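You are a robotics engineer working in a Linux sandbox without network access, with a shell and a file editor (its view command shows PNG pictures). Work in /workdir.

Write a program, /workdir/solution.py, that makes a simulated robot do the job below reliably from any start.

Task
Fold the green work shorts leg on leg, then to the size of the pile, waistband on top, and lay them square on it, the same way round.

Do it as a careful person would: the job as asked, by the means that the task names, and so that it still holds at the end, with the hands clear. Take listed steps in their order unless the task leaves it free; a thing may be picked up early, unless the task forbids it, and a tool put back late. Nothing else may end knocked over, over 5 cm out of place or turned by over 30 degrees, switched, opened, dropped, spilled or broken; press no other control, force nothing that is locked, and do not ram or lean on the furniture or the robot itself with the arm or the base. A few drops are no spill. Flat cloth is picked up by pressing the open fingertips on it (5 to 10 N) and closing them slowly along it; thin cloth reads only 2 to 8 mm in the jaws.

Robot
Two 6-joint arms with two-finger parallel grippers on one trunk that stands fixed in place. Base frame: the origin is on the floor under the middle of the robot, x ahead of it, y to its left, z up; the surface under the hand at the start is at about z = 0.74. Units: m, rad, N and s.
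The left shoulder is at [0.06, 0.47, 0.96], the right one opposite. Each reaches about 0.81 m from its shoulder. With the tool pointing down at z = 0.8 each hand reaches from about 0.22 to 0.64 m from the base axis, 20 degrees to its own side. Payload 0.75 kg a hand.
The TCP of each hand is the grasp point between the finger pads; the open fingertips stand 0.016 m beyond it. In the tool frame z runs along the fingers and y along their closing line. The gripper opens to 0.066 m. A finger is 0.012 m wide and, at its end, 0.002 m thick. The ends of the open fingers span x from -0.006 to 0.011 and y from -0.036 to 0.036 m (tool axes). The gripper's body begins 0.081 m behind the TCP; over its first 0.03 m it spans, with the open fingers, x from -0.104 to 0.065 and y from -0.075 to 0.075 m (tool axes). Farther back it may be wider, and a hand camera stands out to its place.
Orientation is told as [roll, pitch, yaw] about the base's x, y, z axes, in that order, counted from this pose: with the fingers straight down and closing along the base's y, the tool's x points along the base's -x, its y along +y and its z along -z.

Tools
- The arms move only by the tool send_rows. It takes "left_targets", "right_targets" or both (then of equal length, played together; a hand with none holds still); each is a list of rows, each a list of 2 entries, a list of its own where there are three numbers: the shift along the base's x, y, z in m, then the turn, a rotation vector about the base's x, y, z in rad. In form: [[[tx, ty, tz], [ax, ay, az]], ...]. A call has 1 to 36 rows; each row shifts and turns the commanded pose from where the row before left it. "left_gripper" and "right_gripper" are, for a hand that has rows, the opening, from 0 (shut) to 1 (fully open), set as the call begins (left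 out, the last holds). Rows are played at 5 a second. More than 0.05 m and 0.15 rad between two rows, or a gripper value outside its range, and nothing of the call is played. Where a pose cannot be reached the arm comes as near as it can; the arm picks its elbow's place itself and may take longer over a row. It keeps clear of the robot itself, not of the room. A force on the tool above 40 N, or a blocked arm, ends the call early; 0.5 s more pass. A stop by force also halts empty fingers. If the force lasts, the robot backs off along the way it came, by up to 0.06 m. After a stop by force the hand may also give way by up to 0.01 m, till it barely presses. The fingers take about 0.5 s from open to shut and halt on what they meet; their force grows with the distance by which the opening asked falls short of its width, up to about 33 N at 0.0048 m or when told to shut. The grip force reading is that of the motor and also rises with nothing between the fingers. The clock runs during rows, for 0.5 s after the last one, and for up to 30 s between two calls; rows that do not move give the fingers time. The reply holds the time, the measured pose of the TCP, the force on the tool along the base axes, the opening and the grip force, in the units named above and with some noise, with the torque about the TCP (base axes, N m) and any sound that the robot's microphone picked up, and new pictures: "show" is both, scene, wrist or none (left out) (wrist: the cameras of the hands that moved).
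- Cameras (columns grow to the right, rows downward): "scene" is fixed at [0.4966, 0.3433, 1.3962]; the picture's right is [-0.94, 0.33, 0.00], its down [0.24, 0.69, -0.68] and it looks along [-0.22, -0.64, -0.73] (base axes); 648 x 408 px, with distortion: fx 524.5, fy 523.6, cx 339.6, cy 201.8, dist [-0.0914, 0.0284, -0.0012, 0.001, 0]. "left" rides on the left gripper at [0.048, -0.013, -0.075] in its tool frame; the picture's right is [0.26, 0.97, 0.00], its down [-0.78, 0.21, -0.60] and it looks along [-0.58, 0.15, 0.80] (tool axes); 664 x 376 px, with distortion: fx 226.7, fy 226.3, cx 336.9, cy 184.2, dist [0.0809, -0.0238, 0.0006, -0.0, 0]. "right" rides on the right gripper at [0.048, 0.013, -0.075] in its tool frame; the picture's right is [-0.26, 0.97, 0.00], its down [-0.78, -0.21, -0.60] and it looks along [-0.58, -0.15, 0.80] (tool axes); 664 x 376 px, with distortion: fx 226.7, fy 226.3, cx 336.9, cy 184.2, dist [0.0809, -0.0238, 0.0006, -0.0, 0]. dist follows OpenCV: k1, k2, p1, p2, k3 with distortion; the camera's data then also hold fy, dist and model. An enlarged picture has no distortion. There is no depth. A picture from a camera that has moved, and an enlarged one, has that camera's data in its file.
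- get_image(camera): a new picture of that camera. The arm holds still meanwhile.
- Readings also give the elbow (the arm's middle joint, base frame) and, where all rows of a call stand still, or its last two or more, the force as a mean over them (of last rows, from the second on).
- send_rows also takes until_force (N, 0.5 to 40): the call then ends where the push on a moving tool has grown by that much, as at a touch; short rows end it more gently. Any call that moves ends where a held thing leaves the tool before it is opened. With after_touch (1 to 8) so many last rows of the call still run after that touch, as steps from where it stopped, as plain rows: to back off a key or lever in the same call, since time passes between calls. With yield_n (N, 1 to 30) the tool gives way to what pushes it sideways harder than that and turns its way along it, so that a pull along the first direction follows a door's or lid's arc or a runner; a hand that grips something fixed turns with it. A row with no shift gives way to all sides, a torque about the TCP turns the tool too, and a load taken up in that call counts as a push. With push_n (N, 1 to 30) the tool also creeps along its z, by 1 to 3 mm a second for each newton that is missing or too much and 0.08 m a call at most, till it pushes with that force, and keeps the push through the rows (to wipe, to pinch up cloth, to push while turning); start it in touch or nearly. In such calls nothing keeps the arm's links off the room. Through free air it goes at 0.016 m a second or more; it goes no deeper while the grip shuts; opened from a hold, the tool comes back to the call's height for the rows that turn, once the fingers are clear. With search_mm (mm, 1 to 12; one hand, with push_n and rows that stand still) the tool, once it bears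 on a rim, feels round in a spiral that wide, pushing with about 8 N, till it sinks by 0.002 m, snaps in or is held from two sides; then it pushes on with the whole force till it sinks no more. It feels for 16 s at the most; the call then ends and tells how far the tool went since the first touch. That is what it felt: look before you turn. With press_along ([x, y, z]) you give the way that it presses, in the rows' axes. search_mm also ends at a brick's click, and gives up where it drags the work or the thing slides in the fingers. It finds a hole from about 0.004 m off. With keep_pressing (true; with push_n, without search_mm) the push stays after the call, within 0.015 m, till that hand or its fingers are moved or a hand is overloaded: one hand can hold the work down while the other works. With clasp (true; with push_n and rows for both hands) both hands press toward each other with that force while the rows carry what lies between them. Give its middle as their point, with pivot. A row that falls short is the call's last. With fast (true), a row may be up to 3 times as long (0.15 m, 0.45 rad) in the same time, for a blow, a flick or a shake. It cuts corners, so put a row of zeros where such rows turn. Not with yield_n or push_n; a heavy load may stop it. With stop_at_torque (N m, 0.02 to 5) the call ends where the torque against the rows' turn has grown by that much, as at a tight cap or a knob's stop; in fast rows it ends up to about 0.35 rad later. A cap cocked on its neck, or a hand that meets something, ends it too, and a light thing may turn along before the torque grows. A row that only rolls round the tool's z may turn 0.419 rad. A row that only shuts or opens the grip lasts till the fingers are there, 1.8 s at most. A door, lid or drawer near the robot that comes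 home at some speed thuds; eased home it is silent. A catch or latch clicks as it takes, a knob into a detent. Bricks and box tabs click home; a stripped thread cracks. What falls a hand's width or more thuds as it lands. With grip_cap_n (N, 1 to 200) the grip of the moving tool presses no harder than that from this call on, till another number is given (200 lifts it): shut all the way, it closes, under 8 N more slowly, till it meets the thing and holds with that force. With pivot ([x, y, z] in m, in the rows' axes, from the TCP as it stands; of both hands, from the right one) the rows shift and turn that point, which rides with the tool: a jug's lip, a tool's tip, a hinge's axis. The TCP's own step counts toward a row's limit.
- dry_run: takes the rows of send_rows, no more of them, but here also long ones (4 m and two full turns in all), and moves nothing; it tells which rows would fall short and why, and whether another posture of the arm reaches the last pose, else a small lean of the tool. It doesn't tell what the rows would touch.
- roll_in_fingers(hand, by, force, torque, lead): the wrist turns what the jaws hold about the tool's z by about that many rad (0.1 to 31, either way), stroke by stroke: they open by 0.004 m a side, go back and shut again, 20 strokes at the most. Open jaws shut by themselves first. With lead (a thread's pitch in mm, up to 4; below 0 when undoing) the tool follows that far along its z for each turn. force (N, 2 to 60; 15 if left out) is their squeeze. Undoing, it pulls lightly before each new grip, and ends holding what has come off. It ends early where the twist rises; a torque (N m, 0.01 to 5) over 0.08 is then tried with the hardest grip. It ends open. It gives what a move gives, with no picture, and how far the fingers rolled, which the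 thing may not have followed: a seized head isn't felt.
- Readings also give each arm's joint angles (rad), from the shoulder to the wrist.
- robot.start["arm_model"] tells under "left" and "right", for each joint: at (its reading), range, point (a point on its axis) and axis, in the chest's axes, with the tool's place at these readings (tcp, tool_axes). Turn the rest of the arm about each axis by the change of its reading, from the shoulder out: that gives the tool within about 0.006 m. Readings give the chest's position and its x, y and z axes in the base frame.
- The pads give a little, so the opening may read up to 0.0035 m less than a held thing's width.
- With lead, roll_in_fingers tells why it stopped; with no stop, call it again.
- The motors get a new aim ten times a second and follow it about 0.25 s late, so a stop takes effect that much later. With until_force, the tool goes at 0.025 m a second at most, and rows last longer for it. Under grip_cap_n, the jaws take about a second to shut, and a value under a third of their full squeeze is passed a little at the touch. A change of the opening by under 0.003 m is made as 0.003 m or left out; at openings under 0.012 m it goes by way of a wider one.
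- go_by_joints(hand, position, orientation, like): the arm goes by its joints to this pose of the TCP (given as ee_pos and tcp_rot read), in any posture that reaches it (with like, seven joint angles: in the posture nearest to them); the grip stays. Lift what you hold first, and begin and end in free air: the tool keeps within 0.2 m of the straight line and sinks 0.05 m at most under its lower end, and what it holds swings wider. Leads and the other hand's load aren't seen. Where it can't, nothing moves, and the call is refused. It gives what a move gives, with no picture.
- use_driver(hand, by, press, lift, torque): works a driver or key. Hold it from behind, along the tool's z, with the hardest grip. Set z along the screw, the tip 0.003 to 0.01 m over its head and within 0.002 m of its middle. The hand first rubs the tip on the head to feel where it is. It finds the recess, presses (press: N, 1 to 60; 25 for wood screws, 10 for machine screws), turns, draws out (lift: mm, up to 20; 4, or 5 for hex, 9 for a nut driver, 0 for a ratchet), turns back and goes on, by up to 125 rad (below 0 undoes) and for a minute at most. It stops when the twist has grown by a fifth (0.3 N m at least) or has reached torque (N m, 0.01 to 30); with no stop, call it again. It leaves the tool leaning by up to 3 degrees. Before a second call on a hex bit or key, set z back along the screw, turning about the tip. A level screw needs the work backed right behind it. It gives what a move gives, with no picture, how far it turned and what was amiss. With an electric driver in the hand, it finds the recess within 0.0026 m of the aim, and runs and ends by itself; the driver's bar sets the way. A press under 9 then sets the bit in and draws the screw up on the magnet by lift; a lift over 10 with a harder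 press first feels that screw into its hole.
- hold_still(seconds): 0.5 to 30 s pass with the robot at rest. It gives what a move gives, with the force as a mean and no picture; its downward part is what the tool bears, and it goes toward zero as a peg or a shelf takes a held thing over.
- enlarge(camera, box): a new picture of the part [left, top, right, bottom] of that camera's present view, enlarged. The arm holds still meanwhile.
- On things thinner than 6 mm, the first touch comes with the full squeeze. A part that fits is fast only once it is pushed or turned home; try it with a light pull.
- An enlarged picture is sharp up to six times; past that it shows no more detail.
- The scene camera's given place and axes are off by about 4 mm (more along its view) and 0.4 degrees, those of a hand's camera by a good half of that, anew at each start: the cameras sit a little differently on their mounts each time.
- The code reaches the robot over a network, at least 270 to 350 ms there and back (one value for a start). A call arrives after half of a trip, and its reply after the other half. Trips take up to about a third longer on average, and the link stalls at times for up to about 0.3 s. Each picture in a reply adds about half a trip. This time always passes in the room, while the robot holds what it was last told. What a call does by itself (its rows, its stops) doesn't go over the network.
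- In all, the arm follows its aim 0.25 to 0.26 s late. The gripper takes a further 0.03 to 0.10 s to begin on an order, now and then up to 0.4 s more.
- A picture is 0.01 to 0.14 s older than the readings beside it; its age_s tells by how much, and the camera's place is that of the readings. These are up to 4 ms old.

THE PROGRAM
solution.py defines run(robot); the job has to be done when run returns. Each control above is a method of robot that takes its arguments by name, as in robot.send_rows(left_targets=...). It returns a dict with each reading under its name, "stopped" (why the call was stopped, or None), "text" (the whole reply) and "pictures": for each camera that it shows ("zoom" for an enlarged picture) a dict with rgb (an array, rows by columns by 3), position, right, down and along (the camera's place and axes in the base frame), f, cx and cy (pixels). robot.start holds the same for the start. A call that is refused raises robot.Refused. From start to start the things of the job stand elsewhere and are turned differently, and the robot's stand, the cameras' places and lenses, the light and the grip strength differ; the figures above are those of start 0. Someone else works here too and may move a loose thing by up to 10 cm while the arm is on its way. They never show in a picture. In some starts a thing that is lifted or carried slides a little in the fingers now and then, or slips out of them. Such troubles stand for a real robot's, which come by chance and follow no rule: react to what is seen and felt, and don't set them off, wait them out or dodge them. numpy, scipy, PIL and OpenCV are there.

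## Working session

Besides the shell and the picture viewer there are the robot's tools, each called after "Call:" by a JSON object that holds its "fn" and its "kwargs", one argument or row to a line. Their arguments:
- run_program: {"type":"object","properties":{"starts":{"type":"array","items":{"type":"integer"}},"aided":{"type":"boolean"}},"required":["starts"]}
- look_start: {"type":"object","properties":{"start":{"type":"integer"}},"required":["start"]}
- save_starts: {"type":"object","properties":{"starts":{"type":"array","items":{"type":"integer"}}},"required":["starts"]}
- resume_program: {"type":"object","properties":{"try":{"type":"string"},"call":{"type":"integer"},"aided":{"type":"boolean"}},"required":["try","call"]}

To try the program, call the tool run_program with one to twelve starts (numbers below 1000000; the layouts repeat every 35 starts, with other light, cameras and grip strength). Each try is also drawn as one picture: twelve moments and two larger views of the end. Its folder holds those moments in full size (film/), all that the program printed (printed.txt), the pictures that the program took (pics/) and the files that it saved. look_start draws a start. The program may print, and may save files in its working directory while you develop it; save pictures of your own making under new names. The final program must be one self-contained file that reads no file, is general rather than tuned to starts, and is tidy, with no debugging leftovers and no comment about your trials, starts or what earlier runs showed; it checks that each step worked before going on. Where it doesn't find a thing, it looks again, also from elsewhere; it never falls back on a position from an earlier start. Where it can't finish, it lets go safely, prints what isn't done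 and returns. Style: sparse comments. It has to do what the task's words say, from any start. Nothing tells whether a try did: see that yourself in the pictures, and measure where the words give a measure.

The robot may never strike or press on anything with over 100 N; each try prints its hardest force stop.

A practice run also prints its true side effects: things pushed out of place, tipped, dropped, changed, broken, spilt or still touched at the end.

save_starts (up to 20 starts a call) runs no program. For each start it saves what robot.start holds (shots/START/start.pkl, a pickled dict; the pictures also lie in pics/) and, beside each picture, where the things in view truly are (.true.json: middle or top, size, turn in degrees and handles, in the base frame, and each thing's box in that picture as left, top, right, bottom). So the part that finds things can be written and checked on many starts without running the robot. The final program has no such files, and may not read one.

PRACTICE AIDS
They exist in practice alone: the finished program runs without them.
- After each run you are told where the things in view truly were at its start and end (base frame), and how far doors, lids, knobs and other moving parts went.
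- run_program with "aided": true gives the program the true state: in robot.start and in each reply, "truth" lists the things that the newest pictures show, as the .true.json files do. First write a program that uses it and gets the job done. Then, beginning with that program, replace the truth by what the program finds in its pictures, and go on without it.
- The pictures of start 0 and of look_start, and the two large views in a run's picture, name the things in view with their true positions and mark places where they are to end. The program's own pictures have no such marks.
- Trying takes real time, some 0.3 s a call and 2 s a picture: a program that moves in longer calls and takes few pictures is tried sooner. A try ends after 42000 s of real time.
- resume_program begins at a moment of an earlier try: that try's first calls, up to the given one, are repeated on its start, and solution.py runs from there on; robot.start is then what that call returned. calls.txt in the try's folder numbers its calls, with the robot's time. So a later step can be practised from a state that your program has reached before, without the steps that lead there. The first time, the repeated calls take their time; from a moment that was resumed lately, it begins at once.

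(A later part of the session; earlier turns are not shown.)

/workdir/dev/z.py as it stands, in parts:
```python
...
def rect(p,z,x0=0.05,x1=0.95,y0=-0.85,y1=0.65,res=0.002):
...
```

View /workdir/dev/o.png

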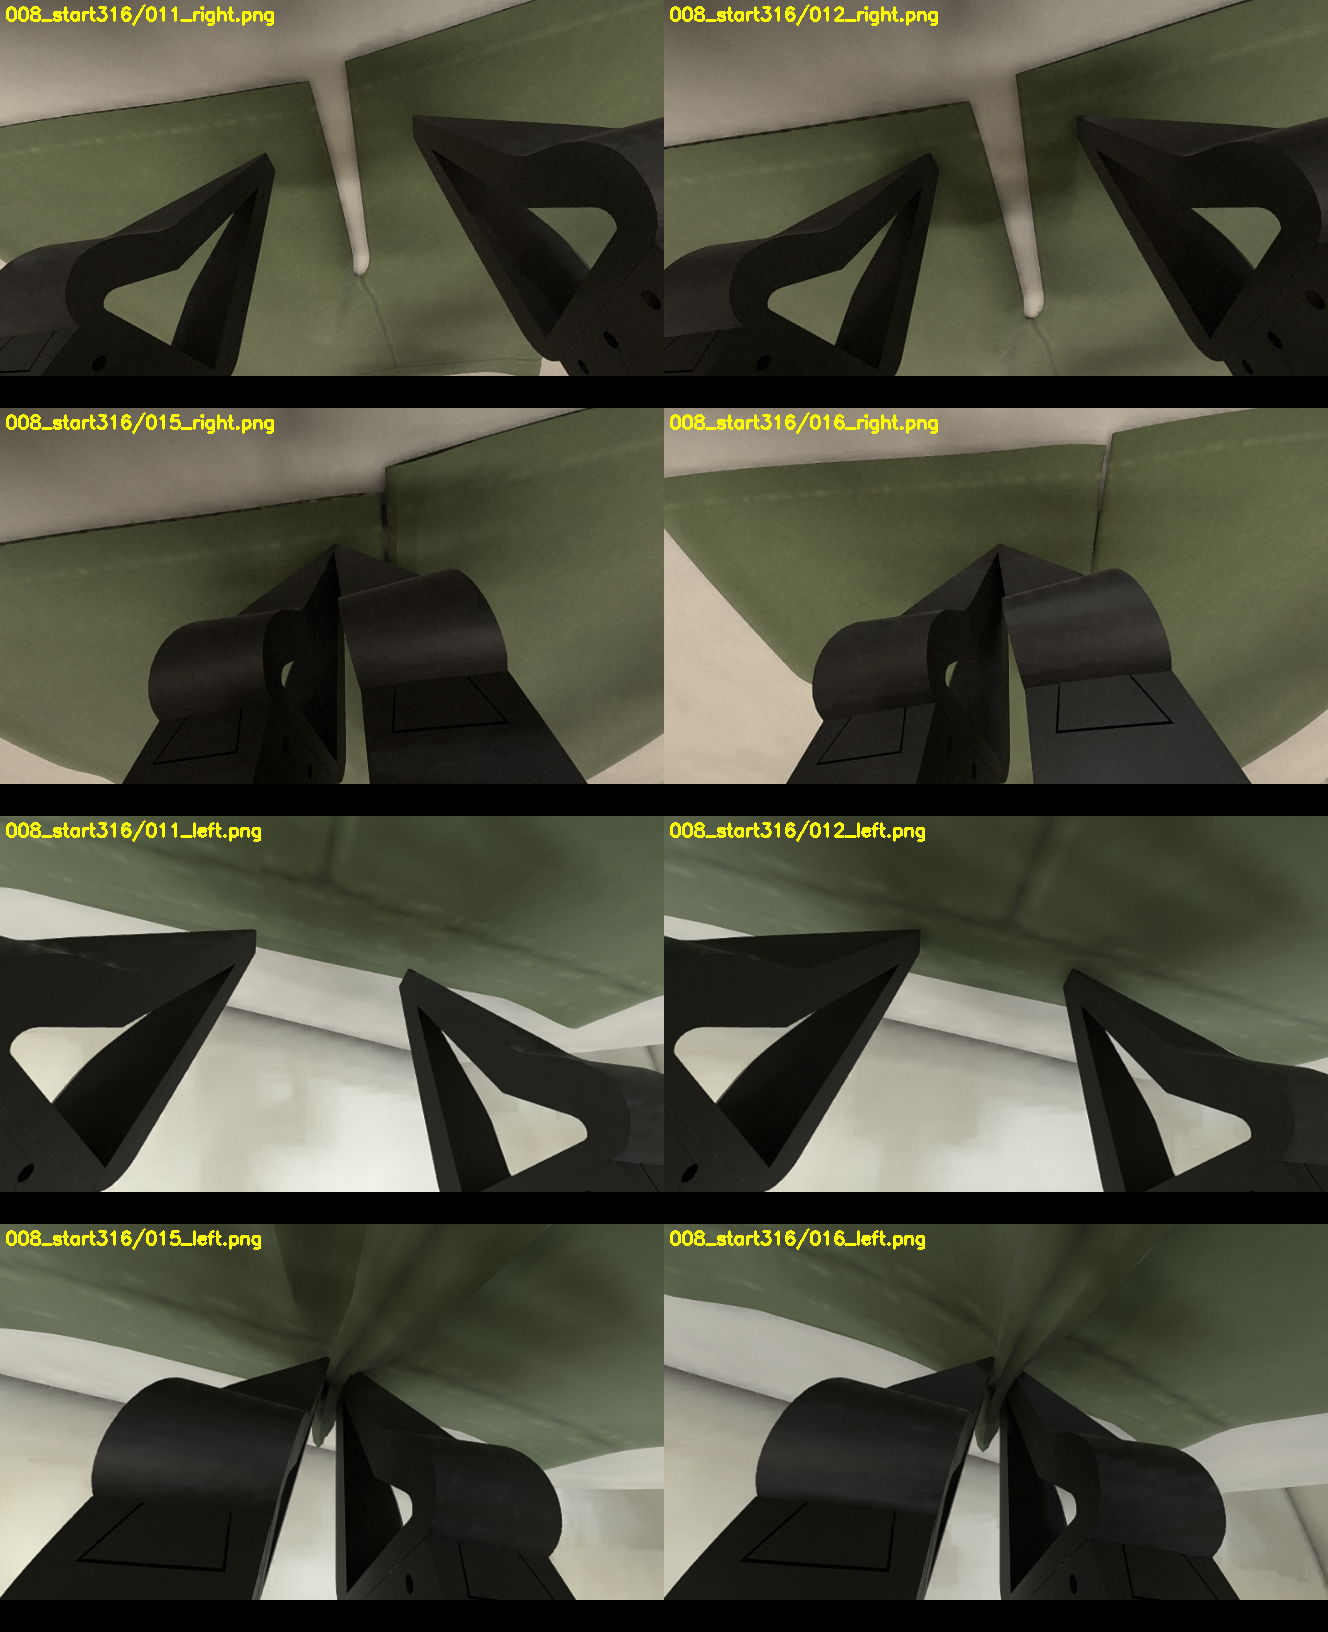

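```bash
cd /workdir && cat > /tmp/t2.py <<'E'
import sys; sys.path.insert(0,'dev')
from z import *
import glob
ims=[]
for s in [316,246,80,115]:
    d=pickle.load(open(f'shots/{s}/start.pkl','rb'))
    t=json.load(open(glob.glob(f'shots/{s}/pics/*scene.true.json')[0]))['things'][0]
    im=rect(d['pictures']['scene'],0.743,0.1,0.95,-0.8,0.65,0.0015).copy()
    for c in t['own_corners']+[t['neck']]:
        cv2.circle(im,(int((0.65-c[1])/0.0015),int((0.95-c[0])/0.0015)),3,(255,0,0),-1)
    for x in np.arange(0.1,0.95,0.1):
        for y in np.arange(-0.8,0.65,0.1):
            cv2.circle(im,(int((0.65-y)/0.0015),int((0.95-x)/0.0015)),1,(255,255,0),-1)
    ims.append(im); print(s,t)
cv2.imwrite('dev/o.png',np.vstack([np.hstack(ims[i:i+2]) for i in (0,2)])[...,::-1])
E
python3 /tmp/t2.py
```

```text
316 {'name': 'green work shorts', 'centre': [0.468, 0.079, 0.743], 'corners': [[0.238, -0.244, 0.746], [0.714, -0.114, 0.747], [0.704, 0.279, 0.751], [0.223, 0.39, 0.746]], 'top_z': 0.759, 'own_corners': [[0.223, 0.39, 0.746], [0.238, -0.244, 0.746], [0.714, -0.114, 0.747], [0.704, 0.279, 0.751]], 'lies_open': 1.0, 'neck': [0.71, 0.085, 0.742], 'box': [38, 171, 608, 420]}
246 {'name': 'green work shorts', 'centre': [0.468, 0.079, 0.743], 'corners': [[0.238, -0.244, 0.746], [0.714, -0.113, 0.747], [0.704, 0.279, 0.751], [0.223, 0.39, 0.746]], 'top_z': 0.759, 'own_corners': [[0.223, 0.39, 0.746], [0.238, -0.244, 0.746], [0.714, -0.113, 0.747], [0.704, 0.279, 0.751]], 'lies_open': 1.0, 'neck': [0.71, 0.085, 0.742], 'box': [53, 176, 593, 421]}
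80 {'name': 'green work shorts', 'centre': [0.468, 0.12, 0.743], 'corners': [[0.23, -0.197, 0.746], [0.71, -0.078, 0.747], [0.709, 0.315, 0.751], [0.23, 0.437, 0.746]], 'top_z': 0.758, 'own_corners': [[0.23, 0.437, 0.746], [0.23, -0.197, 0.746], [0.71, -0.078, 0.747], [0.709, 0.315, 0.751]], 'lies_open': 1.0, 'neck': [0.71, 0.12, 0.742], 'box': [48, 173, 566, 421]}
115 {'name': 'green work shorts', 'centre': [0.468, 0.12, 0.743], 'corners': [[0.23, -0.197, 0.746], [0.71, -0.078, 0.747], [0.709, 0.315, 0.751], [0.23, 0.437, 0.746]], 'top_z': 0.758, 'own_corners': [[0.23, 0.437, 0.746], [0.23, -0.197, 0.746], [0.71, -0.078, 0.747], [0.709, 0.315, 0.751]], 'lies_open': 1.0, 'neck': [0.71, 0.12, 0.742], 'box': [46, 185, 562, 421]}
```

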